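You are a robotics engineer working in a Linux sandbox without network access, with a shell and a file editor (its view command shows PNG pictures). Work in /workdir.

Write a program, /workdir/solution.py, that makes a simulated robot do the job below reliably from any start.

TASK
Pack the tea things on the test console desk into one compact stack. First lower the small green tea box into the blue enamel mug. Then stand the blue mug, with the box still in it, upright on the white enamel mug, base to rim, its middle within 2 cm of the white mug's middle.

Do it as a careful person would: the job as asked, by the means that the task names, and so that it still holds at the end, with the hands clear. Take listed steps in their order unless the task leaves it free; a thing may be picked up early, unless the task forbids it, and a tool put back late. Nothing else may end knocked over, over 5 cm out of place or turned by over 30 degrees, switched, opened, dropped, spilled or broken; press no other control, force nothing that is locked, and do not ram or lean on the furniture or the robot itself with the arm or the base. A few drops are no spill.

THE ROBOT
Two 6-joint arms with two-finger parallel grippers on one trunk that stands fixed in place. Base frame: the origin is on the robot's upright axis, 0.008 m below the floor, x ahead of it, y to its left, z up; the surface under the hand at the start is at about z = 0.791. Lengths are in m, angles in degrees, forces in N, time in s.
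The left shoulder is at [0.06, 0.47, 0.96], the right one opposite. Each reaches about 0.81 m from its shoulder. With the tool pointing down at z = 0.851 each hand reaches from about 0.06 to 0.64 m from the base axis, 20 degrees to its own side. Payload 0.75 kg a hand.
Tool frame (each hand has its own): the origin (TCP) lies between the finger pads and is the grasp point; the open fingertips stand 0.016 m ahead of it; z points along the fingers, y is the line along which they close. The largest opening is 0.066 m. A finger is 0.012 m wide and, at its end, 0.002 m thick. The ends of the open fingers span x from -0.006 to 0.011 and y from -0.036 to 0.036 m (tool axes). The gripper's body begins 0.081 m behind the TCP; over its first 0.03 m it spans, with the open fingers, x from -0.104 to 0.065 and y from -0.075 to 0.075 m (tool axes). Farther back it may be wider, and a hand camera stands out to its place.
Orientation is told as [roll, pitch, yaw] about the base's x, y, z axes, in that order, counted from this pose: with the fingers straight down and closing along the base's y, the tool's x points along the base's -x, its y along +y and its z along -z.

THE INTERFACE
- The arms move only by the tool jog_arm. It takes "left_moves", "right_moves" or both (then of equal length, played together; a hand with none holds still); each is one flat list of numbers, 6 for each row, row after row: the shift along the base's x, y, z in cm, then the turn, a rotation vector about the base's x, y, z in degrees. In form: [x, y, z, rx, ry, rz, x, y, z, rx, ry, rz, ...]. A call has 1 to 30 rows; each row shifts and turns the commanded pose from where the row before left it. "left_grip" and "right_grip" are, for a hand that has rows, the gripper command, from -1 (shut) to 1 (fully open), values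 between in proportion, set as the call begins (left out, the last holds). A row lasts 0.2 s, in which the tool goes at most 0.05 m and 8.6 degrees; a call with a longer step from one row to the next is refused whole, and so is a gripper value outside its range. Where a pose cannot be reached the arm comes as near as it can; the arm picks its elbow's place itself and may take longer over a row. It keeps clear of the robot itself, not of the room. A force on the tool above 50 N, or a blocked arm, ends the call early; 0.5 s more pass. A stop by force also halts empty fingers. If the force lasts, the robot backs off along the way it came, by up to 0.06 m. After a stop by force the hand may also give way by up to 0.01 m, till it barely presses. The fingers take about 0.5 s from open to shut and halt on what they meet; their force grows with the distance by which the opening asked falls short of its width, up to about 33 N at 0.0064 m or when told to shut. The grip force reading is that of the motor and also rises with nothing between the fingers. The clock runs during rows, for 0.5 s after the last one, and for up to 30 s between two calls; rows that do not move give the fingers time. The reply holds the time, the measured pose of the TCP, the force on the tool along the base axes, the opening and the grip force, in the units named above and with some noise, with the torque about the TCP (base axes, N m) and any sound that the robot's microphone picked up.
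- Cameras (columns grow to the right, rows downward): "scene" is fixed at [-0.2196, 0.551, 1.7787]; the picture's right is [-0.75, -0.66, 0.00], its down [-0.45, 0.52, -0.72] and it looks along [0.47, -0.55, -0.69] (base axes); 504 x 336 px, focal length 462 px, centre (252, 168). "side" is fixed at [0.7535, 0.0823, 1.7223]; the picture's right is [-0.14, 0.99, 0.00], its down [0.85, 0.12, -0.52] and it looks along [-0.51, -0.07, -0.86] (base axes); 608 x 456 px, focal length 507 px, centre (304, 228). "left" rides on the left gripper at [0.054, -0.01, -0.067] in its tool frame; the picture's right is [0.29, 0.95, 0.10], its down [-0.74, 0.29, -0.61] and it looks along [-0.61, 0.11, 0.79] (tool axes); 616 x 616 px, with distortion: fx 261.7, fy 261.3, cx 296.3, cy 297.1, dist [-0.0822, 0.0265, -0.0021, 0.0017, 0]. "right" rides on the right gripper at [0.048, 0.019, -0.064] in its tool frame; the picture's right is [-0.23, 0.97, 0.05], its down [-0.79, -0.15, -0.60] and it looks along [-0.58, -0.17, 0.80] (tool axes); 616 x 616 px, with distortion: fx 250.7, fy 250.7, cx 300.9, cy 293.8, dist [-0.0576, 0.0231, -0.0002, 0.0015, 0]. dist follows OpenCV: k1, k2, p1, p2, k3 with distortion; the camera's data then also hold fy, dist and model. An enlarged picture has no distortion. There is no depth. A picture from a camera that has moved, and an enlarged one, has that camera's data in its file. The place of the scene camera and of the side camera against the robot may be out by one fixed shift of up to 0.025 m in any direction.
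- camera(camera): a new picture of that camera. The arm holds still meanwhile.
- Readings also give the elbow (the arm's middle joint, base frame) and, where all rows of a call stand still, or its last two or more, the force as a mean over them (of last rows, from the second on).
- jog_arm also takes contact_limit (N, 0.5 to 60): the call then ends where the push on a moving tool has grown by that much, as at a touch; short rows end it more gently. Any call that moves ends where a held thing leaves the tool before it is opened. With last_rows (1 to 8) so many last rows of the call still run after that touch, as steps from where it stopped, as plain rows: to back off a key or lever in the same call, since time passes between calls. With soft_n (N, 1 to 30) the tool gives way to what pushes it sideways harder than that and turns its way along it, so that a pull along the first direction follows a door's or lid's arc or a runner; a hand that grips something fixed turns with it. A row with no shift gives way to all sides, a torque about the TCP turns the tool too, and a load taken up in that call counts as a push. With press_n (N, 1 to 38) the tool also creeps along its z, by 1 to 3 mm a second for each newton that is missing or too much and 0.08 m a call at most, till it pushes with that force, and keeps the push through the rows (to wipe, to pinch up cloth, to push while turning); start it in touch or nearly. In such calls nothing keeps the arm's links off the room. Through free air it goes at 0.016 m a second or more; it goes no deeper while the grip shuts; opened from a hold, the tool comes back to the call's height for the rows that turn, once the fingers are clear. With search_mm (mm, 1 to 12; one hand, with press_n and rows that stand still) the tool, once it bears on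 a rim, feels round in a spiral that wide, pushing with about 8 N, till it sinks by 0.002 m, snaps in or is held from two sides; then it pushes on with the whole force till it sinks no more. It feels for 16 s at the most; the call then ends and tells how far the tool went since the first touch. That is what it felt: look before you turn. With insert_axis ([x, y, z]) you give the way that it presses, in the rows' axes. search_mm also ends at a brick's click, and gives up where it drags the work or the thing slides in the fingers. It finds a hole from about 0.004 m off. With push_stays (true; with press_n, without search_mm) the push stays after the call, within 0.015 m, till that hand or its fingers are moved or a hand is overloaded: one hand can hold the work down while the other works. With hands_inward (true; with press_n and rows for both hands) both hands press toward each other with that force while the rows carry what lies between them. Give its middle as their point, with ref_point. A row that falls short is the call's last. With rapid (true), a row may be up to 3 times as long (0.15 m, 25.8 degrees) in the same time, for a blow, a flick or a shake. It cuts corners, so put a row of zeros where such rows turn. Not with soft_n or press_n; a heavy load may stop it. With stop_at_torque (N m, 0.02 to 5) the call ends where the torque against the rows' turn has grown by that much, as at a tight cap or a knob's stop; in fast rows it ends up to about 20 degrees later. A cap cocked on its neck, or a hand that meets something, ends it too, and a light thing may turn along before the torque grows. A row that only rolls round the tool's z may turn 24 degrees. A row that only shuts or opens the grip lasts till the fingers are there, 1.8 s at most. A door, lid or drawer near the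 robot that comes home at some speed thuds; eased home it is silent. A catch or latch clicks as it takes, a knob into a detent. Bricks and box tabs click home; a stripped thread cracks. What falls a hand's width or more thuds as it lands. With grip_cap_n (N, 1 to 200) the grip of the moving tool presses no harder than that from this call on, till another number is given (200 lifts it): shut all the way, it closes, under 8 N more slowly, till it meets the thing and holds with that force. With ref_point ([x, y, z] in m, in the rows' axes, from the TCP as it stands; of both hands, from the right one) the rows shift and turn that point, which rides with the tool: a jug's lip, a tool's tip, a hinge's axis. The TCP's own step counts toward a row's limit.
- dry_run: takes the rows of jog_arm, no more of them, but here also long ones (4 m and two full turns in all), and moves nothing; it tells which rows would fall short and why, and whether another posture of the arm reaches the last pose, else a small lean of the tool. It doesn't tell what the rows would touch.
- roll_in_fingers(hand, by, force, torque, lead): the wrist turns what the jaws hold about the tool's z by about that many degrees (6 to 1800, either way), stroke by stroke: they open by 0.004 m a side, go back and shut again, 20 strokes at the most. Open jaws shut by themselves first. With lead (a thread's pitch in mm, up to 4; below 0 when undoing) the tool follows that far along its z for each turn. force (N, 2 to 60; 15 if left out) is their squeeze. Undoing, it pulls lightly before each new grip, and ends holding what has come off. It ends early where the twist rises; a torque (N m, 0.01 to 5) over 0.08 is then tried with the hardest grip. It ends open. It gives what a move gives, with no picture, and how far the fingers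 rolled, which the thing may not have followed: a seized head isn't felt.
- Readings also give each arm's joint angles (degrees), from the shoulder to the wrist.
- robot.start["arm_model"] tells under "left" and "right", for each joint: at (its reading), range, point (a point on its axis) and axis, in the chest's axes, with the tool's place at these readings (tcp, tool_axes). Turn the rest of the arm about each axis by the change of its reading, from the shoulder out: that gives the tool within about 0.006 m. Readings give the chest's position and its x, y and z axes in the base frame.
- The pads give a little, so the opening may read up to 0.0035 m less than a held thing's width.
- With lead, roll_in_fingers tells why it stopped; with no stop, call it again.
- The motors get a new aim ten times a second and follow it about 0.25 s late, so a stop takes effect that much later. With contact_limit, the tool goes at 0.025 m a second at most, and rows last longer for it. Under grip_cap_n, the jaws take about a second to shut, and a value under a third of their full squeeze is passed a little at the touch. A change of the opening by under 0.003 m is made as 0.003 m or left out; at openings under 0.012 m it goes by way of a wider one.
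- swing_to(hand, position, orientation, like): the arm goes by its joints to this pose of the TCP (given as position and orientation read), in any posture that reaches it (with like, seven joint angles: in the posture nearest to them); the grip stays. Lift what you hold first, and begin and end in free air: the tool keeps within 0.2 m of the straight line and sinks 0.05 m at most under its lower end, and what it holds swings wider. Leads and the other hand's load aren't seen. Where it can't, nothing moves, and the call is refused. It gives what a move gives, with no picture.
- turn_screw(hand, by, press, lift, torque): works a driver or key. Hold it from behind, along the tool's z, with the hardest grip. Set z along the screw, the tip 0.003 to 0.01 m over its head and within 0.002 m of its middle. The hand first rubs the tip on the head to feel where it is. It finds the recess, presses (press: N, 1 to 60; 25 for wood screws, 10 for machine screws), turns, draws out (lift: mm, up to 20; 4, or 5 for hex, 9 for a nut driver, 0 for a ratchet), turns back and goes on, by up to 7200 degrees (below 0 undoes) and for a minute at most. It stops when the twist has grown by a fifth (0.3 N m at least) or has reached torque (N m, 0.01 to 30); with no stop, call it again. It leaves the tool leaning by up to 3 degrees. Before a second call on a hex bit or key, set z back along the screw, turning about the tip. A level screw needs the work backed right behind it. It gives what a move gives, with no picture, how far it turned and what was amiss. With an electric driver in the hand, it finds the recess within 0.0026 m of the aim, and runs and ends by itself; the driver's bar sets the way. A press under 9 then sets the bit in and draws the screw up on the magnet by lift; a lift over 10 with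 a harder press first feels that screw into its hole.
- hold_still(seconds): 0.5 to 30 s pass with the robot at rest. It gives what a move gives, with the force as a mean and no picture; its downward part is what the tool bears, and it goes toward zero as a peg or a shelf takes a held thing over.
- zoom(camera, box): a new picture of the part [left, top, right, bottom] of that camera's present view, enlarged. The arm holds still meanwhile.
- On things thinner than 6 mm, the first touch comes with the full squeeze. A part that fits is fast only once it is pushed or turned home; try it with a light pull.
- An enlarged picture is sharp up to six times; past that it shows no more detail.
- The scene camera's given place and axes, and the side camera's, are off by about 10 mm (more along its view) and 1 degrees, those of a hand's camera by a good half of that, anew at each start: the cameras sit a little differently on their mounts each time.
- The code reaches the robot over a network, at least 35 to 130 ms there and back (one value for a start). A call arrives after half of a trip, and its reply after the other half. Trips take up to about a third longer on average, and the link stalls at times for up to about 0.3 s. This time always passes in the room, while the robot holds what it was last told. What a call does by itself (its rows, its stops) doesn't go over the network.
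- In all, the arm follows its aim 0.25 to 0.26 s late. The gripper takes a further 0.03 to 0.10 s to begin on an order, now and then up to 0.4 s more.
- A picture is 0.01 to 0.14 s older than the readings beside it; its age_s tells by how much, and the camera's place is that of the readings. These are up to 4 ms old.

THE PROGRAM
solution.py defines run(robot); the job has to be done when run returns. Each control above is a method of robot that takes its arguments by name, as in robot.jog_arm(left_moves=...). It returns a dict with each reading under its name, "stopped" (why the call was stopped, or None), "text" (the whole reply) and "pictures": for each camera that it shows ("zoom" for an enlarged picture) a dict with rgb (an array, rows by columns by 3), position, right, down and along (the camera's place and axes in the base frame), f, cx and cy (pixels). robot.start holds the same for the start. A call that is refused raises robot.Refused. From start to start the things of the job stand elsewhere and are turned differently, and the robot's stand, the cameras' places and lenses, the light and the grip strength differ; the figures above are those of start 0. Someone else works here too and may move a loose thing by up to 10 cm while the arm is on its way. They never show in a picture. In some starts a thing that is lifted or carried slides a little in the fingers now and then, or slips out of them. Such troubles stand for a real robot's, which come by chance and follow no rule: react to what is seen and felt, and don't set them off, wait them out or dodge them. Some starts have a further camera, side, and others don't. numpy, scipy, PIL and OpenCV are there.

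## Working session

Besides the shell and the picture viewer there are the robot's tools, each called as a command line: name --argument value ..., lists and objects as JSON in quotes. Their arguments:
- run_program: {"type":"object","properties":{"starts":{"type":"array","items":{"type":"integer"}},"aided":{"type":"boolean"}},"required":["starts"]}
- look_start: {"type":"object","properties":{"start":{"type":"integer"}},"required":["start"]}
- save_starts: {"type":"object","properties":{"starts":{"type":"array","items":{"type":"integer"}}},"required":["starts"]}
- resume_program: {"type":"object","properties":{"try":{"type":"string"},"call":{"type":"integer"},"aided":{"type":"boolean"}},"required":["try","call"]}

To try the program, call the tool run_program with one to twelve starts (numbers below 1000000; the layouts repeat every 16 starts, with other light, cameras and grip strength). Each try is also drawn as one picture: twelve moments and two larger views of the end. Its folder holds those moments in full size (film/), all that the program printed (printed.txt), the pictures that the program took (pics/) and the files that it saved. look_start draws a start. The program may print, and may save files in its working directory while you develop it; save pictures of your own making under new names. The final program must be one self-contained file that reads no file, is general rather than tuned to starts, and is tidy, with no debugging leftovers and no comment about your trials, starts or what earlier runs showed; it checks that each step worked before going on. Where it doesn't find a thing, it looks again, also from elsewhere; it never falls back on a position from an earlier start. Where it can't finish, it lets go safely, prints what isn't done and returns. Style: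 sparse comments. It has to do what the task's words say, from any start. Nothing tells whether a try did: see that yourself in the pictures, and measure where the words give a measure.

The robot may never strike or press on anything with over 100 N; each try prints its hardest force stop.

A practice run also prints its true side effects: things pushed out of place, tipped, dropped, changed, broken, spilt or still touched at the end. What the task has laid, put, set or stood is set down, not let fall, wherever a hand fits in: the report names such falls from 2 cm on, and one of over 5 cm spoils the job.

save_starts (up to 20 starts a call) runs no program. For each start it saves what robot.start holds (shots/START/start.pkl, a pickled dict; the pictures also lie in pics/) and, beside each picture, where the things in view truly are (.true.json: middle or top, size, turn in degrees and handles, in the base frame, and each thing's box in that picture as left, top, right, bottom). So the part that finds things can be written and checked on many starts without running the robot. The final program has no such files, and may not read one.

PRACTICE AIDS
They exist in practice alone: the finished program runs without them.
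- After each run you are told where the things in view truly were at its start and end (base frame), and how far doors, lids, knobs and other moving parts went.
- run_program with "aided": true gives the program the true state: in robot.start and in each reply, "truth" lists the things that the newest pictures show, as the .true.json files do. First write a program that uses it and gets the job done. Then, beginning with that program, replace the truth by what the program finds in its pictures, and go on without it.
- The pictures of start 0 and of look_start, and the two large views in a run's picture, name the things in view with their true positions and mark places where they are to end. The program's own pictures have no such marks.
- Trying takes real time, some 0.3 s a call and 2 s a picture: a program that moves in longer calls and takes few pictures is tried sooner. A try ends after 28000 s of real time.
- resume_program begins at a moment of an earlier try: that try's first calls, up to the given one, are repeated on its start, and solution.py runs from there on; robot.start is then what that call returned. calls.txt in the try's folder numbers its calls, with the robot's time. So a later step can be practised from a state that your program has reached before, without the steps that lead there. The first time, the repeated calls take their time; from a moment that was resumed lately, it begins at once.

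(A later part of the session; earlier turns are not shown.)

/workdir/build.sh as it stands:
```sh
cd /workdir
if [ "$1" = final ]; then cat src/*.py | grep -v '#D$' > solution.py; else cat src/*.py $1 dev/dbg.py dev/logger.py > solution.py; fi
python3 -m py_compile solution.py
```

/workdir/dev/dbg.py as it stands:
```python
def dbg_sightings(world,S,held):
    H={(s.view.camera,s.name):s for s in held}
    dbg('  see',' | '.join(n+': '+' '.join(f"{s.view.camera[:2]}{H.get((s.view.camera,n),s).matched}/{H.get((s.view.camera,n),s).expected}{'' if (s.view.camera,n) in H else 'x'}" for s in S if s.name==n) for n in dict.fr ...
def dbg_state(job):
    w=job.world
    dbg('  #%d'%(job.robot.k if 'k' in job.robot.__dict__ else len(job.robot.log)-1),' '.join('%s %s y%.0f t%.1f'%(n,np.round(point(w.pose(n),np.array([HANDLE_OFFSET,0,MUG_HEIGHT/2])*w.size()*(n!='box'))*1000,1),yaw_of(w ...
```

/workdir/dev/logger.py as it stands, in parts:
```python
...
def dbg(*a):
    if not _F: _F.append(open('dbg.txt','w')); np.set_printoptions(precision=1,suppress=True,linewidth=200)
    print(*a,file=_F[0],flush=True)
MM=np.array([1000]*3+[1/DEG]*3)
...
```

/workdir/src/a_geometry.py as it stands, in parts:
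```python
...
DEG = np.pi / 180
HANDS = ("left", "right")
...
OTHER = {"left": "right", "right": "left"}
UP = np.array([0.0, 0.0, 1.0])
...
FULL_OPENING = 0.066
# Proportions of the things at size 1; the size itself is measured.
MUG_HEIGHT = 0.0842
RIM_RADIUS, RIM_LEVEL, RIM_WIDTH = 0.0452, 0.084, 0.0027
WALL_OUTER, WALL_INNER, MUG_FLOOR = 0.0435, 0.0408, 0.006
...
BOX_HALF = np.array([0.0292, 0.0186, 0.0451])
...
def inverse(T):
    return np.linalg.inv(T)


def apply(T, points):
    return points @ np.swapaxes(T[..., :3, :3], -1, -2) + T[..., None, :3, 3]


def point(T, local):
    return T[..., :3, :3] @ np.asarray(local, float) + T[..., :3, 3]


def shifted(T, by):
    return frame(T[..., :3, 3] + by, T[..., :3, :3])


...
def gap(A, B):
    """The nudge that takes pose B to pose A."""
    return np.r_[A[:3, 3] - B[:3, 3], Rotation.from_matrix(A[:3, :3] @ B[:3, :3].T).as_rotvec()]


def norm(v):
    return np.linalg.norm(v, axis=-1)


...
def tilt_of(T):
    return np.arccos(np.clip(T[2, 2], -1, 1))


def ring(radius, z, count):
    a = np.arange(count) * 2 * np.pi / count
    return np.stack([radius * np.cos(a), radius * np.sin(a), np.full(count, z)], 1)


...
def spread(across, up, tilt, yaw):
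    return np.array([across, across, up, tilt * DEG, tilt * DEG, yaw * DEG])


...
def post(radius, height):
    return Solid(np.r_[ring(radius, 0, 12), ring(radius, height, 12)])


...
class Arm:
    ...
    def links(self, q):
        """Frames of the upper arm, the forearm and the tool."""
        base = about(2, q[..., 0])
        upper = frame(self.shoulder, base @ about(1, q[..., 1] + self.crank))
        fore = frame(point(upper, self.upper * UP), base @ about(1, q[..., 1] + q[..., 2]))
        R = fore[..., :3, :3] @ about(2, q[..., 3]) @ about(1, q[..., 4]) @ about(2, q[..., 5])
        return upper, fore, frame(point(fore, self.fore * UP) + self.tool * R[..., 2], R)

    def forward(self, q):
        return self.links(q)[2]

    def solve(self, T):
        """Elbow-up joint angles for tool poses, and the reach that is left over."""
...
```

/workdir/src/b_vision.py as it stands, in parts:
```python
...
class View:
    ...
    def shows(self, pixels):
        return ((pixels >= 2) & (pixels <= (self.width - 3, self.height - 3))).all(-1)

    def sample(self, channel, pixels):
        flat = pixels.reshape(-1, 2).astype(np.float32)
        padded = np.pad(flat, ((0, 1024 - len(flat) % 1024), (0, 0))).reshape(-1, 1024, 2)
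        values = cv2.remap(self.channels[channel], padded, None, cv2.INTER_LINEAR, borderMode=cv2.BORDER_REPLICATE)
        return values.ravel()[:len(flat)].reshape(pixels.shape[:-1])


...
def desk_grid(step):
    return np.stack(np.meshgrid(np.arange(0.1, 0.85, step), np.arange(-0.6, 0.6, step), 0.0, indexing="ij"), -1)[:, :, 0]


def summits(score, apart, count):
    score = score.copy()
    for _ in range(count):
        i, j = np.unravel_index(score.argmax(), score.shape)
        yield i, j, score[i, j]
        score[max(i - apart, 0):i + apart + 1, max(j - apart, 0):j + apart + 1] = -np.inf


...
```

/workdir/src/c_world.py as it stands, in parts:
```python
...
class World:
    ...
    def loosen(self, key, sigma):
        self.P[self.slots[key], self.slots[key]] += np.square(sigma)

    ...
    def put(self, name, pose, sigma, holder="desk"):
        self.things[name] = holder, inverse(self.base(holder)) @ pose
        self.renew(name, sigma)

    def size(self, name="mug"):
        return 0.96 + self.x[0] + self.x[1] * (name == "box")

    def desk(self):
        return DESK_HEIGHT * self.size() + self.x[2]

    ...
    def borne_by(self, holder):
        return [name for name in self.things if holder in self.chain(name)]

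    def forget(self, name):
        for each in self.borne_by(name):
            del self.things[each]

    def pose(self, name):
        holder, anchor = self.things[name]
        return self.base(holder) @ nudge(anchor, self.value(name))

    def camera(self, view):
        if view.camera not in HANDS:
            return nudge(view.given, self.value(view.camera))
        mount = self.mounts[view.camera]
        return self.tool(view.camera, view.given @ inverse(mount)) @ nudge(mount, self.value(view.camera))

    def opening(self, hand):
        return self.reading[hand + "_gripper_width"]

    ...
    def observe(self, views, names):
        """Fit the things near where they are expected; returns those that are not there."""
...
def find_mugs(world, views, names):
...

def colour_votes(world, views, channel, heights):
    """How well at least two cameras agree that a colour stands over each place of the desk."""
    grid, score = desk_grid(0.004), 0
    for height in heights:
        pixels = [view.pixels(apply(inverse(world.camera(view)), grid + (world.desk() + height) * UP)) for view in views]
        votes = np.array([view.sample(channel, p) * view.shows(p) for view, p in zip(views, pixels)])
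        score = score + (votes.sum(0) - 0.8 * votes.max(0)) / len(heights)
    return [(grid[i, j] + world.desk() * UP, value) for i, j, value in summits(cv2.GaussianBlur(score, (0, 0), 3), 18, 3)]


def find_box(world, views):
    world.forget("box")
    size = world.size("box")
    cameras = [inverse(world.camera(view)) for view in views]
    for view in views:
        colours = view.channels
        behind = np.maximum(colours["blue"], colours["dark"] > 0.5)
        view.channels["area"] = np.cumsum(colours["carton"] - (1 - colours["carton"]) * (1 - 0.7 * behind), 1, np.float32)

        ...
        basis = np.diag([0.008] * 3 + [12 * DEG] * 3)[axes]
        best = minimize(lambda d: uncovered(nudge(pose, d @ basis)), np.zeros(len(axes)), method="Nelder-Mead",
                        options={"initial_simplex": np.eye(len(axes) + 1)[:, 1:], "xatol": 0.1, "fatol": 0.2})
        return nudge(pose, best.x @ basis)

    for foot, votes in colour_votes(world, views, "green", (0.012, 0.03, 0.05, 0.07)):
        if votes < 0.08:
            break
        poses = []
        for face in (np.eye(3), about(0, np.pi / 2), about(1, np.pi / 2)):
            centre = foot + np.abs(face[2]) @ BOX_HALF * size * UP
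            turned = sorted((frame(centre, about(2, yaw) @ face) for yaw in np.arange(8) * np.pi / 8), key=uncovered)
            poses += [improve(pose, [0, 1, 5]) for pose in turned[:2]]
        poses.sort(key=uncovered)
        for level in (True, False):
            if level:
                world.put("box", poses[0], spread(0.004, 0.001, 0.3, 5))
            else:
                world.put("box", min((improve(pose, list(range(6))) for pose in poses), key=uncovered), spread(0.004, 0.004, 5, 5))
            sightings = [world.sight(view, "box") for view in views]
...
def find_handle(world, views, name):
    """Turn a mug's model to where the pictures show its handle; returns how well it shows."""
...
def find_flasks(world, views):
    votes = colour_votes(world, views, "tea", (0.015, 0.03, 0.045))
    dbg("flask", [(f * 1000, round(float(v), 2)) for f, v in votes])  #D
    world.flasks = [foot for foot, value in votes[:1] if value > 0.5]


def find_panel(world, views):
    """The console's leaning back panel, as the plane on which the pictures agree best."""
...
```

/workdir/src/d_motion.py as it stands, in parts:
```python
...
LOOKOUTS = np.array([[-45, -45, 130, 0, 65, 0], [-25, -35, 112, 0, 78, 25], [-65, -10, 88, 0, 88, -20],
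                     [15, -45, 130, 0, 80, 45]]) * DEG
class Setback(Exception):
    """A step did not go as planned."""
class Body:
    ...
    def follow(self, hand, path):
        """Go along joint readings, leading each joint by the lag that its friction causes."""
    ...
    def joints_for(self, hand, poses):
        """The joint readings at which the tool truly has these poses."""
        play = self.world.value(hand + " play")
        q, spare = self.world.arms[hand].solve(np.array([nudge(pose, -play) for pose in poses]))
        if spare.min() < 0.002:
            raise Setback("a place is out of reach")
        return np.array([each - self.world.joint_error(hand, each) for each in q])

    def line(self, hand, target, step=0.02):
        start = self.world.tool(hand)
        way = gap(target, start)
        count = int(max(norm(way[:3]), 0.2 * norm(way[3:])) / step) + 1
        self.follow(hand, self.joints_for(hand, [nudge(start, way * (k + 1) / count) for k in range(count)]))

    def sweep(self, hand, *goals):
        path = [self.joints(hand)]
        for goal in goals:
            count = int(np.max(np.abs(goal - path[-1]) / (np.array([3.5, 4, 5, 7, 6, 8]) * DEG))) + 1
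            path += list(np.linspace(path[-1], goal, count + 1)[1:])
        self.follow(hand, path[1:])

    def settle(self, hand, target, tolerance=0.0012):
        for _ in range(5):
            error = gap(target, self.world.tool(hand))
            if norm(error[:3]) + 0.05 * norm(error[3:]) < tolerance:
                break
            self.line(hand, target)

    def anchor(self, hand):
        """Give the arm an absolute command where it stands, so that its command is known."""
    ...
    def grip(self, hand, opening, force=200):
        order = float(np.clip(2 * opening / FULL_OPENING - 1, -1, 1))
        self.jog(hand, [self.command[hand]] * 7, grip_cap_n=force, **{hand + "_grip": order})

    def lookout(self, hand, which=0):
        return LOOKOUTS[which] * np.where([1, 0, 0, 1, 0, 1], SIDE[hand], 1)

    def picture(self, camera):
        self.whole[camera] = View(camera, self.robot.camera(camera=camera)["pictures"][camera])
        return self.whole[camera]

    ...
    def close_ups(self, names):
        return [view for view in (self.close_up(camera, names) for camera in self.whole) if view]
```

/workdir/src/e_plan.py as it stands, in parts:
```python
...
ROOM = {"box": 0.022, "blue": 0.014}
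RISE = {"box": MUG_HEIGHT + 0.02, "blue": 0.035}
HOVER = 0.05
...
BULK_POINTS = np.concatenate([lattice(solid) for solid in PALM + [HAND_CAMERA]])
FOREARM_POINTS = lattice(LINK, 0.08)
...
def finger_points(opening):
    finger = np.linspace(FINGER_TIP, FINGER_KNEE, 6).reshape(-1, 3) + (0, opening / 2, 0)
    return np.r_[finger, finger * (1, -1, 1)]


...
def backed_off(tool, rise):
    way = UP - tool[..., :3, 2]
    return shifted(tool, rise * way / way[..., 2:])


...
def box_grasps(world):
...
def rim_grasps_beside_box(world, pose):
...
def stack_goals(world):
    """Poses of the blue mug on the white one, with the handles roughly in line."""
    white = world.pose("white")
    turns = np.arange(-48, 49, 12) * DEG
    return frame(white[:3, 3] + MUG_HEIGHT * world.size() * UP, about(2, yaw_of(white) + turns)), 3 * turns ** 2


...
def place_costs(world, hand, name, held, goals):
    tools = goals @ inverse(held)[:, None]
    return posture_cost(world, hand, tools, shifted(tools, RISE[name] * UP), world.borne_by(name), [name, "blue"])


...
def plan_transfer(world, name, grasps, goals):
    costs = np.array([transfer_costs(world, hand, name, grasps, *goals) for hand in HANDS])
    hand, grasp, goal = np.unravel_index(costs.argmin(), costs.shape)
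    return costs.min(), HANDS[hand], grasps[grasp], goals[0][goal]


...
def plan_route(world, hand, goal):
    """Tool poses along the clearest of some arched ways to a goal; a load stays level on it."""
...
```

```bash
cd /workdir && python3 - <<'EOF'
p='src/c_world.py'; s=open(p).read()
s=s.replace('''    votes = colour_votes(world, views, "tea", (0.015, 0.03, 0.045))
''','''    votes = colour_votes(world, views, "tea", (0.015, 0.035, 0.055), np.min)
''')
s=s.replace("for foot, value in votes[:1] if value > 0.5]","for foot, value in votes if value > 0.25]")
old=s[s.index("def colour_votes"):s.index("def find_box")]
new='''def colour_votes(world, views, channel, heights, combine=np.mean):
    """The places of the desk over which two or more cameras agree best that a colour stands."""
    grid, layers = desk_grid(0.004) + world.desk() * UP, []
    for height in heights:
        pixels = [view.pixels(apply(inverse(world.camera(view)), grid + height * UP)) for view in views]
        votes = np.array([view.sample(channel, p) * view.shows(p) for view, p in zip(views, pixels)])
        layers.append(cv2.GaussianBlur(votes.sum(0) - 0.8 * votes.max(0), (0, 0), 3))
    return [(grid[i, j], value) for i, j, value in summits(combine(layers, axis=0), 18, 3)]


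'''
s=s.replace(old,new)
s=s.replace('''        poses = []
        for face in''','''        poses = []
        if "blue" in world.things and norm((foot - world.pose("blue")[:3, 3])[:2]) < WALL_INNER:
            foot = point(world.pose("blue"), MUG_FLOOR * UP)
        for face in''')
open(p,'w').write(s)
p='src/a_geometry.py'; s=open(p).read()
s=s.replace("MUG_HEIGHT = 0.0842\n","MUG_HEIGHT, STACK_STEP = 0.0842, 0.08\n")
open(p,'w').write(s)
p='src/e_plan.py'; s=open(p).read()
s=s.replace("white[:3, 3] + MUG_HEIGHT * world.size() * UP","white[:3, 3] + STACK_STEP * world.size() * UP")
s=s.replace('"blue": 0.035}','"blue": 0.042}')
open(p,'w').write(s)
EOF
cat > src/f_task.py <<'EOF'
# ---------------------------------------------------------------- the job

LABELS = {"blue": "blue mug", "white": "white mug", "box": "tea box"}
SQUEEZE = {"box": 9, "blue": 200}


def box_in_mug(world):
    if not {"box", "blue"} <= set(world.things):
        return False
    centre = (inverse(world.pose("blue")) @ world.pose("box"))[:3, 3]
    return norm(centre[:2]) < 0.02 and centre[2] < (MUG_FLOOR + BOX_HALF[2]) * world.size() + 0.012


def stacked(world):
    if not {"blue", "white"} <= set(world.things):
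        return False
    foot = world.pose("blue")[:3, 3] - world.pose("white")[:3, 3]
    return norm(foot[:2]) < 0.012 and abs(foot[2] - STACK_STEP * world.size()) < 0.008 and tilt_of(world.pose("blue")) < 7 * DEG


class Job(Body):
    def __init__(self, robot):
        super().__init__(robot)
        self.post = {}

    def take_post(self, hand, which):
        if self.post.get(hand) != which:
            self.sweep(hand, self.lookout(hand, which))
            self.post[hand] = which

    def begin(self):
        for hand in HANDS:
            self.anchor(hand)
            self.line(hand, shifted(self.world.tool(hand), 0.04 * UP))
            self.take_post(hand, 0)
        views = [self.picture(camera) for camera in list(self.whole)]
        self.world.observe([view for view in views if view.camera in HANDS], ["fingers"])
        self.search(views)

    def missing(self):
        return [name for name in LABELS if name not in self.world.things]

    def search(self, views=None):
        """Look afresh for whatever is missing."""
        world, names = self.world, self.missing()
        views = views or [self.picture(camera) for camera in list(self.whole)]
        find_mugs(world, views, [name for name in names if name != "box"])
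        if "box" in names:
            find_box(world, views)
        for name in set(names) - set(self.missing()):
            close = self.close_ups([name])
            if world.observe(close, [name]):
                world.forget(name)
            elif name != "box":
                find_handle(world, close, name)
        if box_in_mug(world) and "box" in names:
            world.put("box", world.pose("box"), spread(0.002, 0.002, 2, 3), "blue")
        if world.panel is None and not self.missing():
            find_flasks(world, views)
            find_panel(world, views)
        dbg_state(self)  #D

    def survey(self):
        for which in range(len(LOOKOUTS)):
            if self.missing():
                for hand in HANDS:
                    if not self.world.borne_by(hand):
                        self.take_post(hand, which)
                self.search()
        if self.missing():
            raise Setback("the " + " and the ".join(map(LABELS.get, self.missing())) + " can't be seen")

    def watch(self, names):
        """Check on things in enlarged pictures; those that have gone are forgotten."""
        world = self.world
        views = self.close_ups(names)
        for name in names:
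            held = world.things[name][0] in HANDS
            world.loosen(name, spread(0.001, 0.001, 1.5, 1.5) if held else spread(0.0005, 0.0001, 0.1, 0.5))
        lost = world.observe(views, names)
        for name in lost:
            held = world.things[name][0] in HANDS
            world.loosen(name, spread(0.007, 0.007, 9, 9) if held else spread(0.006, 0.002, 3, 6))
        for name in lost and world.observe(views, lost):
            dbg("LOST", name)  #D
            world.forget(name)
        dbg_state(self)  #D

    def travel(self, hand, goal):
        route = plan_route(self.world, hand, goal)
        self.make_room(hand, route)
        self.post[hand] = None
        self.follow(hand, self.joints_for(hand, route[1:]))

    def make_room(self, hand, route):
        world, idle = self.world, OTHER[hand]

        def cloud(hand, q):
            _, fore, tool = world.arms[hand].links(q)
            tips = np.r_[BULK_POINTS, ring(0.08, 0.03, 8), finger_points(FULL_OPENING)]
            return np.concatenate([apply(tool, tips), apply(fore, FOREARM_POINTS)], -2).reshape(-1, 3)

        busy = cKDTree(cloud(hand, world.arms[hand].solve(route)[0]))
        rooms = [min(busy.query(cloud(idle, self.lookout(idle, k)))[0].min(), 0.07) for k in range(len(LOOKOUTS))]
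        self.take_post(idle, int(np.argmax(rooms)))

    def withdraw(self, hand):
        self.line(hand, backed_off(self.world.tool(hand), HOVER), 0.01)
        self.travel(hand, self.world.arms[hand].forward(self.lookout(hand)))
        self.post[hand] = 0
        self.grip(hand, FULL_OPENING)

    def pick(self, hand, name, grasp):
        world = self.world

        def target(rise):
            return backed_off(world.pose(name) @ grasp.tool, rise)

        self.grip(hand, grasp.width + ROOM[name])
        self.travel(hand, target(HOVER + 0.015))
        for rise in (0.032, 0.0, 0.0):
            self.watch([name])
            dbg("pick err", gap(world.tool(hand), target(0)) * MM)  #D
            self.settle(hand, target(rise))
        self.grip(hand, 0, SQUEEZE[name])
        dbg("width", world.opening(hand), round(grasp.width, 4), world.reading[hand + "_grip_force"])  #D
        world.put(name, world.tool(hand) @ grasp.held, spread(0.003, 0.003, 4, 4), hand)
        self.line(hand, backed_off(world.tool(hand), 0.04), 0.01)
        self.watch([name])
        dbg("held", gap(inverse(world.tool(hand)) @ world.pose(name), grasp.held) * MM, world.opening(hand))  #D

    def place(self, hand, name, goals):
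        world = self.world
        support = "blue" if name == "box" else "white"

        def held():
            return inverse(world.tool(hand)) @ world.pose(name)

        def target(rise):
            return shifted(world.pose(support) @ seat @ inverse(held()), rise * UP)

        poses, costs = goals(world)
        seat = inverse(world.pose(support)) @ poses[(place_costs(world, hand, name, held()[None], poses)[0] + costs).argmin()]
        self.travel(hand, target(RISE[name]))
        for rise in (RISE[name] - 0.015, 0.012, -0.002):
            self.watch([name, support] if rise > 0 else [name])
            if support not in world.things:
                self.search()
                return self.place(hand, name, goals)
            dbg("place err", gap(world.pose(name), world.pose(support) @ seat) * MM, world.opening(hand))  #D
            self.line(hand, target(rise), 0.006)
            if rise > 0:
                self.settle(hand, target(rise))
        self.watch([name])
        dbg("final err", gap(world.pose(name), world.pose(support) @ seat) * MM)  #D
        self.grip(hand, world.opening(hand) + 0.012)
        world.put(name, world.pose(support) @ seat, spread(0.003, 0.003, 3, 4), "blue" if name == "box" else "desk")
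        self.withdraw(hand)
        self.watch(["blue", "box"])

    def recover(self):
        for hand in HANDS:
            if self.post[hand] is None:
                if self.world.borne_by(hand) and self.world.opening(hand) > 0.002:
                    raise RuntimeError("holding")
                self.world.forget(hand)
                self.withdraw(hand)
                self.anchor(hand)

    def work(self):
        world = self.world
        self.begin()
        for _ in range(6):
            try:
                self.survey()
                if not box_in_mug(world):
                    name, grasps, goals = "box", box_grasps(world), box_goals
                elif not stacked(world):
                    name, grasps, goals = "blue", rim_grasps_beside_box(world, world.pose("blue")), stack_goals
                else:
                    return print("Done.")
                cost, hand, grasp, _ = plan_transfer(world, name, grasps, goals(world))
                dbg("plan", name, round(cost, 1), hand, round(np.arccos(-(world.pose(name) @ grasp.tool)[2, 2]) / DEG))  #D
                if not np.isfinite(cost):
                    raise RuntimeError("no plan")
                self.pick(hand, name, grasp)
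                self.place(hand, name, goals)
            except Setback as trouble:
                print("Setback:", trouble)
                dbg("SETBACK", trouble)  #D
                self.recover()


def run(robot):
    Job(robot).work()
EOF
python3 - <<'EOF'
p='/workdir/src/c_world.py'; s=open(p).read()
s=s.replace('''    def pose(self, name):
''','''    def pose(self, name):
        if name not in self.things:
            raise Setback(f"the {LABELS[name]} is not where it was expected")
''')
open(p,'w').write(s)
p='/workdir/src/f_task.py'; s=open(p).read()
s=s.replace("for name in set(names) - set(self.missing()):","for name in [name for name in names if name in world.things]:")
open(p,'w').write(s)
EOF
./build.sh
```

```text
(no output)
```

run_program --starts '[0,1,3,5,7,8,10,13]' --aided true

```text
start 0: the program crashed; ended at 54 s after 58 calls; force stops 0; side effects: none; picture: runs/007_start0/film.png
truly, at the start (base frame, m): small tea box middle [0.571, 0.063, 0.836], turned -115.0 degrees; enamel mug middle [0.288, 0.108, 0.834], turned -41.0 degrees; enamel mug middle [0.394, -0.104, 0.834], turned -123.0 degrees; lid middle [0.529, 0.295, 0.97], turned -69.0 degrees; tied black test lead middle [0.409, -0.621, 0.8], turned -20.0 degrees; glass tea flask middle [0.529, 0.295, 0.886], turned -69.0 degrees; computer mouse middle [0.534, -0.598, 0.81], turned -28.0 degrees; tied red test lead middle [0.409, -0.471, 0.8], turned 63.0 degrees; clipboard middle [0.453, -0.869, 0.801], turned -6.0 degrees; tachometer power button middle [0.626, -0.779, 0.837], slid to -0.0 (shut 0.0, open 0.004); tachometer middle [0.624, -0.746, 0.808], turned 4.0 degrees
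truly, at the end (base frame, m): small tea box middle [0.58, 0.08, 0.836], turned -123.0 degrees; enamel mug middle [0.288, 0.108, 0.834], turned -41.0 degrees; enamel mug middle [0.394, -0.104, 0.834], turned -123.0 degrees; lid middle [0.529, 0.295, 0.97], turned -69.0 degrees; glass tea flask middle [0.529, 0.295, 0.886], turned -69.0 degrees; tied red test lead middle [0.409, -0.471, 0.8], turned 63.0 degrees; test console line selector middle [0.669, -0.252, 0.919], turned to 60.0 degrees (shut 0.0, open 120.0); keyboard middle [0.566, -0.251, 0.806], turned -86.0 degrees
truly, parts that move: tachometer power button slides from 0 (shut) to 4 (open) mm: -0 at the start, -0 to -0 on the way, -0 at the end; test console line selector turns from 0 (shut) to 120 (open) degrees: 60 at the start, 60 to 60 on the way, 60 at the end; test console log button slides from 0 (shut) to 4 (open) mm: -0 at the start, -0 to -0 on the way, -0 at the end
Setback: stopped in row 5 (left hand): the held thing left the tool; the commanded pose is now the measured one
Traceback (most recent call last):
  File "solution.py", line 1357, in work
    self.place(hand, name, goals)
    ~~~~~~~~~~^^^^^^^^^^^^^^^^^^^
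  File "solution.py", line 1314, in place
    self.travel(hand, target(RISE[name]))
    ~~~~~~~~~~~^^^^^^^^^^^^^^^^^^^^^^^^^^
  File "solution.py", line 1263, in travel
    self.follow(hand, self.joints_for(hand, route[1:]))
    ~~~~~~~~~~~^^^^^^^^^^^^^^^^^^^^^^^^^^^^^^^^^^^^^^^^
  File "solution.py", line 884, in follow
    self.jog(hand, self.world.arms[hand].forward(np.r_[aims, aims[-1:], aims[-1:]]))
    ~~~~~~~~^^^^^^^^^^^^^^^^^^^^^^^^^^^^^^^^^^^^^^^^^^^^^^^^^^^^^^^^^^^^^^^^^^^^^^^^
  File "solution.py", line 874, in jog
    raise Setback(reply["stopped"])
<run_path>.Setback: stopped in row 5 (left hand): the held thing left the tool; the commanded pose is now the measured one

During handling of the above exception, another exception occurred:

Traceback (most recent call last):
  File "solution.py", line 1398, in run
    try: _run(L)
         ~~~~^^^
  File "solution.py", line 1365, in run
    Job(robot).work()
    ~~~~~~~~~~~~~~~^^
  File "solution.py", line 1361, in work
    self.recover()
    ~~~~~~~~~~~~^^
  File "solution.py", line 1335, in recover
    raise RuntimeError("holding")
RuntimeError: holding

start 1: the program crashed; ended at 132 s after 122 calls; force stops 1, the hardest at 50 N; side effects: mug is still touched; picture: runs/007_start1/film.png
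truly, at the start (base frame, m): small tea box middle [0.56, 0.062, 0.85], turned -93.0 degrees; enamel mug middle [0.406, 0.116, 0.848], turned -49.0 degrees; enamel mug middle [0.344, -0.174, 0.848], turned -79.0 degrees; lid middle [0.591, 0.323, 0.989], turned -116.0 degrees; glass tea flask middle [0.591, 0.323, 0.903], turned -116.0 degrees; keyboard middle [0.537, -0.233, 0.818], turned -94.0 degrees
truly, at the end (base frame, m): small tea box middle [0.391, 0.107, 0.857], turned -95.0 degrees; enamel mug middle [0.393, 0.096, 0.85], turned -52.0 degrees; enamel mug middle [0.344, -0.174, 0.848], turned -79.0 degrees; glass tea flask middle [0.591, 0.323, 0.903], turned -116.0 degrees; lid middle [0.591, 0.323, 0.989], turned -116.0 degrees; keyboard middle [0.537, -0.233, 0.818], turned -94.0 degrees
Setback: stopped in row 7 (right hand): the force on the tool passed its limit at 50 N (the readings are from after the stop); the commanded pose is now the measured one
Traceback (most recent call last):
  File "solution.py", line 1356, in work
    self.pick(hand, name, grasp)
    ~~~~~~~~~^^^^^^^^^^^^^^^^^^^
  File "solution.py", line 1298, in pick
    self.line(hand, backed_off(world.tool(hand), 0.04), 0.01)
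    ~~~~~~~~~^^^^^^^^^^^^^^^^^^^^^^^^^^^^^^^^^^^^^^^^^^^^^^^^
  File "solution.py", line 905, in line
    self.follow(hand, self.joints_for(hand, [nudge(start, way * (k + 1) / count) for k in range(count)]))
    ~~~~~~~~~~~^^^^^^^^^^^^^^^^^^^^^^^^^^^^^^^^^^^^^^^^^^^^^^^^^^^^^^^^^^^^^^^^^^^^^^^^^^^^^^^^^^^^^^^^^^
  File "solution.py", line 884, in follow
    self.jog(hand, self.world.arms[hand].forward(np.r_[aims, aims[-1:], aims[-1:]]))
    ~~~~~~~~^^^^^^^^^^^^^^^^^^^^^^^^^^^^^^^^^^^^^^^^^^^^^^^^^^^^^^^^^^^^^^^^^^^^^^^^
  File "solution.py", line 874, in jog
    raise Setback(reply["stopped"])
<run_path>.Setback: stopped in row 7 (right hand): the force on the tool passed its limit at 50 N (the readings are from after the stop); the commanded pose is now the measured one

During handling of the above exception, another exception occurred:

Traceback (most recent call last):
  File "solution.py", line 1398, in run
    try: _run(L)
         ~~~~^^^
  File "solution.py", line 1365, in run
    Job(robot).work()
    ~~~~~~~~~~~~~~~^^
  File "solution.py", line 1361, in work
    self.recover()
    ~~~~~~~~~~~~^^
  File "solution.py", line 1335, in recover
    raise RuntimeError("holding")
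RuntimeError: holding

start 3: the program ran to its end; ended at 153 s after 149 calls; force stops 0; side effects: none; picture: runs/007_start3/film.png
truly, at the start (base frame, m): small tea box middle [0.494, 0.059, 0.74], turned 142.0 degrees; enamel mug middle [0.326, 0.02, 0.737], turned -46.0 degrees; enamel mug middle [0.295, -0.13, 0.737], turned -155.0 degrees; lid middle [0.521, 0.25, 0.876], turned -142.0 degrees; glass tea flask middle [0.521, 0.25, 0.794], turned -142.0 degrees; keyboard middle [0.49, -0.238, 0.711], turned -91.0 degrees; test console line selector middle [0.609, -0.343, 0.814], turned to 60.0 degrees (shut 0.0, open 120.0); tied red test lead middle [0.366, -0.462, 0.707], turned -18.0 degrees
truly, at the end (base frame, m): small tea box middle [0.309, -0.122, 0.815], turned -9.0 degrees; enamel mug middle [0.296, -0.132, 0.809], turned -146.0 degrees; enamel mug middle [0.295, -0.13, 0.737], turned -155.0 degrees; lid middle [0.521, 0.25, 0.876], turned -142.0 degrees; glass tea flask middle [0.521, 0.25, 0.794], turned -142.0 degrees; tied red test lead middle [0.366, -0.462, 0.707], turned -18.0 degrees
truly, parts that move: test console line selector turns from 0 (shut) to 120 (open) degrees: 60 at the start, 60 to 60 on the way, 60 at the end
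Done.

start 5: the program ran to its end; ended at 145 s after 149 calls; force stops 0; side effects: none; picture: runs/007_start5/film.png
truly, at the start (base frame, m): small tea box middle [0.449, -0.05, 0.773], turned -158.0 degrees; enamel mug middle [0.296, 0.08, 0.77], turned -46.0 degrees; enamel mug middle [0.221, -0.324, 0.77], turned -92.0 degrees; test console line selector middle [0.464, -0.454, 0.85], turned to 60.0 degrees (shut 0.0, open 120.0); test console log button middle [0.456, -0.552, 0.84], slid to -0.0 (shut 0.0, open 0.004); lid middle [0.429, 0.19, 0.899], turned -145.0 degrees; test console print button middle [0.452, -0.61, 0.84], slid to -0.0 (shut 0.0, open 0.004); test console clear button middle [0.447, -0.668, 0.84], slid to -0.0 (shut 0.0, open 0.004); glass tea flask middle [0.429, 0.19, 0.821], turned -145.0 degrees; test console all stop button middle [0.442, -0.731, 0.84], slid to -0.0 (shut 0.0, open 0.004); keyboard middle [0.38, -0.304, 0.745], turned -94.0 degrees; computer mouse middle [0.301, -0.736, 0.749], turned -137.0 degrees; tied red test lead middle [0.145, -0.596, 0.74], turned -103.0 degrees
truly, at the end (base frame, m): small tea box middle [0.223, -0.31, 0.851], turned -113.0 degrees; enamel mug middle [0.219, -0.323, 0.844], turned -99.0 degrees; enamel mug middle [0.221, -0.324, 0.77], turned -92.0 degrees; lid middle [0.429, 0.19, 0.899], turned -145.0 degrees; glass tea flask middle [0.429, 0.19, 0.821], turned -145.0 degrees; test console line selector middle [0.464, -0.454, 0.85], turned to 60.0 degrees (shut 0.0, open 120.0); keyboard middle [0.38, -0.304, 0.745], turned -94.0 degrees; test console log button middle [0.456, -0.552, 0.84], slid to -0.0 (shut 0.0, open 0.004); tied red test lead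 middle [0.145, -0.596, 0.74], turned -103.0 degrees
truly, parts that move: test console line selector turns from 0 (shut) to 120 (open) degrees: 60 at the start, 60 to 60 on the way, 60 at the end; test console log button slides from 0 (shut) to 4 (open) mm: -0 at the start, -0 to -0 on the way, -0 at the end; test console print button slides from 0 (shut) to 4 (open) mm: -0 at the start, -0 to -0 on the way, -0 at the end; test console clear button slides from 0 (shut) to 4 (open) mm: -0 at the start, -0 to -0 on the way, -0 at the end; test console all stop button slides from 0 (shut) to 4 (open) mm: -0 at the start, -0 to -0 on the way, -0 at the end
Done.

start 7: the program ran to its end; ended at 205 s after 198 calls; force stops 0; side effects: none; picture: runs/007_start7/film.png
truly, at the start (base frame, m): small tea box middle [0.47, 0.191, 0.851], turned -179.0 degrees; enamel mug middle [0.329, 0.148, 0.849], turned -58.0 degrees; enamel mug middle [0.361, -0.175, 0.849], turned 178.0 degrees; lid middle [0.48, 0.39, 1.005], turned -130.0 degrees; glass tea flask middle [0.48, 0.39, 0.912], turned -130.0 degrees; keyboard middle [0.52, -0.169, 0.82], turned -85.0 degrees; four hundred kilopascal pressure transmitter middle [0.608, 0.295, 0.851], turned 177.0 degrees
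truly, at the end (base frame, m): small tea box middle [0.377, -0.178, 0.937], turned -17.0 degrees; enamel mug middle [0.36, -0.173, 0.931], turned 171.0 degrees; enamel mug middle [0.36, -0.175, 0.849], turned 178.0 degrees; lid middle [0.48, 0.39, 1.005], turned -130.0 degrees; glass tea flask middle [0.48, 0.39, 0.912], turned -130.0 degrees; tied red test lead middle [0.381, -0.535, 0.814], turned -16.0 degrees; keyboard middle [0.52, -0.169, 0.82], turned -85.0 degrees
truly, parts that move: test console line selector turns from 0 (shut) to 120 (open) degrees: 60 at the start, 60 to 60 on the way, 60 at the end; test console log button slides from 0 (shut) to 4 (open) mm: -0 at the start, -0 to -0 on the way, -0 at the end
Setback: stopped in row 4 (right hand): the held thing left the tool; the commanded pose is now the measured one
Done.

start 8: the program crashed; ended at 18 s after 22 calls; force stops 0; side effects: none; picture: runs/007_start8/film.png
truly, at the start (base frame, m): small tea box middle [0.544, 0.218, 0.758], turned 130.0 degrees; enamel mug middle [0.284, 0.11, 0.756], turned -32.0 degrees; enamel mug middle [0.301, -0.248, 0.756], turned -20.0 degrees; lid middle [0.45, 0.266, 0.881], turned -43.0 degrees; glass tea flask middle [0.45, 0.266, 0.804], turned -43.0 degrees; keyboard middle [0.453, -0.228, 0.729], turned -88.0 degrees; test console line selector middle [0.61, -0.331, 0.835], turned to 60.0 degrees (shut 0.0, open 120.0)
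truly, at the end (base frame, m): small tea box middle [0.544, 0.218, 0.758], turned 130.0 degrees; enamel mug middle [0.284, 0.11, 0.756], turned -32.0 degrees; enamel mug middle [0.301, -0.248, 0.756], turned -20.0 degrees; lid middle [0.45, 0.266, 0.881], turned -43.0 degrees; glass tea flask middle [0.45, 0.266, 0.804], turned -43.0 degrees; keyboard middle [0.453, -0.228, 0.729], turned -88.0 degrees; tied red test lead middle [0.296, -0.552, 0.725], turned -57.0 degrees
truly, parts that move: test console line selector turns from 0 (shut) to 120 (open) degrees: 60 at the start, 60 to 60 on the way, 60 at the end
Traceback (most recent call last):
  File "solution.py", line 1398, in run
    try: _run(L)
         ~~~~^^^
  File "solution.py", line 1365, in run
    Job(robot).work()
    ~~~~~~~~~~~~~~~^^
  File "solution.py", line 1355, in work
    raise RuntimeError("no plan")
RuntimeError: no plan

start 10: the program ran to its end; ended at 146 s after 151 calls; force stops 0; side effects: none; picture: runs/007_start10/film.png
truly, at the start (base frame, m): small tea box middle [0.431, 0.21, 0.724], turned 13.0 degrees; enamel mug middle [0.325, 0.065, 0.721], turned 5.0 degrees; enamel mug middle [0.598, -0.163, 0.721], turned -128.0 degrees; lid middle [0.387, 0.306, 0.853], turned -95.0 degrees; glass tea flask middle [0.387, 0.306, 0.774], turned -95.0 degrees
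truly, at the end (base frame, m): small tea box middle [0.611, -0.156, 0.797], turned 61.0 degrees; enamel mug middle [0.605, -0.166, 0.791], turned -91.0 degrees; enamel mug middle [0.598, -0.163, 0.721], turned -128.0 degrees; lid middle [0.387, 0.306, 0.853], turned -95.0 degrees; glass tea flask middle [0.387, 0.306, 0.774], turned -95.0 degrees
truly, parts that move: test console line selector turns from 0 (shut) to 120 (open) degrees: 60 at the start, 60 to 60 on the way, 60 at the end; test console computer door turns from 0 (shut) to 100 (open) degrees: 0 at the start, 0 to 0 on the way, 0 at the end
Done.

start 13: the program ran to its end; ended at 151 s after 147 calls; force stops 0; side effects: none; picture: runs/007_start13/film.png
truly, at the start (base frame, m): small tea box middle [0.419, 0.131, 0.738], turned 103.0 degrees; enamel mug middle [0.418, -0.063, 0.735], turned 3.0 degrees; enamel mug middle [0.614, -0.26, 0.735], turned -58.0 degrees; lid middle [0.365, 0.214, 0.859], turned -59.0 degrees; glass tea flask middle [0.365, 0.214, 0.784], turned -59.0 degrees
truly, at the end (base frame, m): small tea box middle [0.61, -0.25, 0.812], turned -97.0 degrees; enamel mug middle [0.614, -0.259, 0.806], turned -56.0 degrees; enamel mug middle [0.614, -0.26, 0.735], turned -58.0 degrees; lid middle [0.365, 0.214, 0.859], turned -59.0 degrees; glass tea flask middle [0.365, 0.214, 0.784], turned -59.0 degrees
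truly, parts that move: test console computer door turns from 0 (shut) to 100 (open) degrees: 0 at the start, 0 to 0 on the way, 0 at the end; test console line selector turns from 0 (shut) to 120 (open) degrees: 60 at the start, 60 to 60 on the way, 60 at the end
Done.
```

```bash
cd /workdir && for s in 0 1 7; do echo "== $s"; grep -v '^  #\|^route' runs/007_start$s/dbg.txt | cut -c1-170 | tail -n +7; done; grep -h 'flask\|panel\|handle' runs/007_start{3,5,8,10,13}/dbg.txt | sed 's/array//g' | tr '\n' ';' | sed 's/  */ /g'
```

```text
== 0
flask [(array([516. , 304. , 788.6]), 1.25), (array([ 396. , -468. ,  788.6]), 0.74), (array([556. ,  64. , 788.6]), 0.04)]
panel 4.6 0.632 -3739
plan box 9.8 left 25
  see box: sc86/86 ri109/109 le109/114 si65/65
pick err [ 0.6 22.3 55.8  0.4  0.2  0.4]
  see box: sc79/79 ri109/109 le109/114 si47/47
pick err [-1.2  7.  30.4  0.1 -0.1 -0.1]
  see box: sc64/64 ri102/104 le107/114 si39/39
pick err [-1.3  0.9 -3.2  0.2  0.5 -0.1]
width 0.0421 0.0372 8.8
  see box: sc74/74 ri93/93 le91/106 si53/55
held [ 3.4 -4.   6.5  8.4 -0.2 -0.2] 0.0378
STOPPED stopped in row 5 (left hand): the held thing left the tool; the commanded pose is now the measured one
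SETBACK stopped in row 5 (left hand): the held thing left the tool; the commanded pose is now the measured one
real 84 cpu 4
== 1
flask [(array([580. , 328. , 800.6]), 1.44), (array([ 368. , -420. ,  800.6]), 0.45), (array([568. ,  96. , 800.6]), 0.07)]
panel -3.8 0.643 -2193
plan box 5.9 left 31
  see box: sc0/12x ri100/116 le58/58 si111/116
pick err [-5.6 15.5 56.4  0.8  0.3 -0.3]
  see box: sc0/0x ri92/108 le54/58 si111/116
pick err [-2.2  9.1 25.4  0.2  0.3 -0.2]
  see box: sc0/0x ri88/101 le52/58 si111/116
pick err [ 1.2 -0.8  1.6 -0.2 -0.1  0.2]
width 0.0381 0.0379 6.8
  see box: sc0/3x ri91/91 le43/49 si90/94
held [ 1.2  2.  -1.1 -6.5  0.3  0.1] 0.0381
  see box: sc76/76 ri0/0x le43/48 si87/97 | blue: sc71/96 ri0/4x le0/0x si93/120
place err [  0.7  -0.6 107.2  -0.6  -0.    0.1] 0.0381
  see box: sc72/73 ri0/0x le41/48 si86/98 | blue: sc70/93 ri0/4x le0/3x si97/119
place err [ 0.2 -0.4 89.2 -0.4  0.2  0. ] 0.0381
  see box: sc16/18x ri0/0x le41/48 si37/45
place err [-0.2  0.2 11.9 -0.3 -0.3  0.1] 0.0381
  see box: sc0/9x ri0/0x le40/48 si31/37
final err [ 0.7 -0.4  1.9  0.1  0.5 -0. ]
  see blue: sc89/114 ri0/5x le92/118 si105/129 | box: sc50/58 ri0/0x le43/48 si53/60
plan blue 2.4 right 30
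  see blue: sc94/118 ri66/66 le92/119 si55/72
pick err [  0.4 -19.   55.8  -0.9   0.4   0.4]
  see blue: sc87/110 ri60/60 le82/103 si55/71
pick err [-0.6 -8.  29.2 -0.4 -0.2 -0.2]
  see blue: sc81/108 ri41/45 le82/92 si49/68
pick err [ 0.4  1.5  1.4 -0.1 -0.2  0.1]
width 0.0059 0.0027 33.1
STOPPED stopped in row 7 (right hand): the force on the tool passed its limit at 50 N (the readings are from after the stop); the commanded pose is now the measured one
SETBACK stopped in row 7 (right hand): the force on the tool passed its limit at 50 N (the readings are from after the stop); the commanded pose is now the measured one
real 219 cpu 9
== 7
flask [(array([472. , 396. , 802.2]), 1.99), (array([ 400. , -504. ,  802.2]), 0.12), (array([512. , 152. , 802.2]), 0.04)]
panel 12.8 0.515 -2077
plan box 11.7 left 40
  see box: sc109/112 ri76/80 le110/114 si111/113
pick err [-27.9   1.6  56.    0.3   1.2  -0.1]
  see box: sc98/100 ri65/69 le114/114 si101/103
pick err [-11.9   0.7  29.8   0.2   0.1   0.2]
  see box: sc86/90 ri62/63 le113/114 si87/93
pick err [-0.2  0.3 -0.2 -0.1 -0.   0.2]
width 0.0369 0.038 7.2
  see box: sc85/89 ri55/56 le110/114 si85/85
held [-0.5 -0.   0.1  0.3  0.   0. ] 0.0369
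  see box: sc89/100 ri0/0x le100/107 si94/102 | blue: sc88/101 ri74/94 le34/34 si100/108
place err [  2.4   1.5 100.    0.1  -1.4   0.1] 0.0369
  see box: sc94/100 ri23/23 le102/109 si93/100 | blue: sc97/102 ri69/90 le37/37 si95/107
place err [-0.3  0.7 88.7 -0.4 -0.1 -0.2] 0.0369
  see box: sc40/45 ri0/4x le50/57 si34/42
place err [-0.6 -0.4 11.2  0.3 -0.2 -0.7] 0.0369
  see box: sc32/38 ri0/0x le43/47 si25/35x
final err [ 0.1  0.  -0.5  0.7  0.4  0.3]
  see blue: sc104/129 ri73/89 le90/118 si100/130 | box: sc49/61 ri0/11x le53/57 si52/59
plan blue 1.7 right 30
  see blue: sc84/105 ri73/73 le85/117 si88/104
pick err [  7.8 -23.2  43.4  -1.9   0.5   0.4]
  see blue: sc76/98 ri67/67 le80/111 si84/100
pick err [-0.9 -8.6 29.9  0.1  0.1  0.3]
  see blue: sc78/91 ri59/63 le80/111 si78/88
pick err [ 1.7  1.1 -0.1  0.1  0.  -0.1]
width 0.0061 0.0027 19.7
  see blue: sc68/78 ri20/20 le67/89 si85/90
held [-13.9 -13.6  19.9   8.    1.6   5.3] 0.0043
STOPPED stopped in row 4 (right hand): the held thing left the tool; the commanded pose is now the measured one
SETBACK stopped in row 4 (right hand): the held thing left the tool; the commanded pose is now the measured one
  see blue: sc98/124 ri101/122 le87/118 si100/118
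handle blue 0.59 -0.29
  see box: sc45/68 ri39/43 le52/56 si48/67
plan blue 0.7 right 20
  see blue: sc83/110 ri72/73 le87/119 si86/106
pick err [  2.3 -11.7  58.9  -0.6  -0.7  -0. ]
  see blue: sc81/107 ri69/70 le80/113 si85/96
pick err [ 0.6 -5.1 33.  -0.1  0.1  0.1]
  see blue: sc71/96 ri61/66 le86/114 si81/89
pick err [ 0.2 -0.2 -0.2  0.1 -0.2 -0.2]
width 0.0051 0.0027 20.2
  see blue: sc77/92 ri49/56 le88/104 si75/82
held [-1.2 -4.   0.8  2.3  0.4 -0.1] 0.005
  see blue: sc76/97 ri51/56 le0/0x si90/109 | white: sc45/48 ri0/26x le0/0x si48/49
place err [ 5.4  4.3 36.6  2.3 -3.7 -0.5] 0.0045
  see blue: sc77/89 ri54/58 le0/0x si85/102 | white: sc40/43 ri0/11x le0/0x si43/44
place err [ 0.7  0.1 25.9  0.3 -0.9 -1.9] 0.0045
  see blue: sc74/88 ri57/62 le0/0x si85/101
place err [ 0.3  1.2 12.7  0.4 -0.3  0.4] 0.0045
  see blue: sc69/76 ri56/62 le0/0x si70/87
final err [-0.3 -0.  -0.4 -0.1 -0.   1.1]
  see blue: sc107/119 ri79/92 le0/0x si97/118 | box: sc64/75 ri33/40 le0/0x si43/74x
real 411 cpu 17
handle blue 1.21 -0.24;handle white 1.01 -0.07;flask [(([516. , 248. , 691.5]), 0.97), (([ 356. , -412. , 691.5]), 0.58), (([ 348. , -488. , 691.5]), 0.08)];panel -0.8 0.601 -1473;handle blue 0.75 -0.4;handle white 0.39 0.0;flask [(([424., 188., 727.]), 1.05), (([804., 292., 727.]), 0.11), (([ 184., -568., 727.]), 0.11)];panel -4.6 0.484 -4044;handle blue 0.67 -0.47;handle white 1.14 -0.18;flask [(([460. , 264. , 713.5]), 1.57), (([ 296. , -500. , 713.5]), 0.39), (([556. , 404. , 713.5]), 0.03)];panel 1.5 0.594 -2066;handle blue 0.63 -0.45;handle white 1.06 -0.28;flask [(([396. , 292. , 675.3]), 1.41), (([ 672. , -312. , 675.3]), 0.17), (([272. , 380. , 675.3]), 0.14)];panel 42.3 0.568 -3203;handle blue 0.88 -0.5;handle white 1.01 0.03;flask [(([356. , 208. , 693.7]), 2.12), (([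 716. , -396. , 693.7]), 0.2), (([200. , 268. , 693.7]), 0.06)];panel 47.9 0.521 -2395;
```

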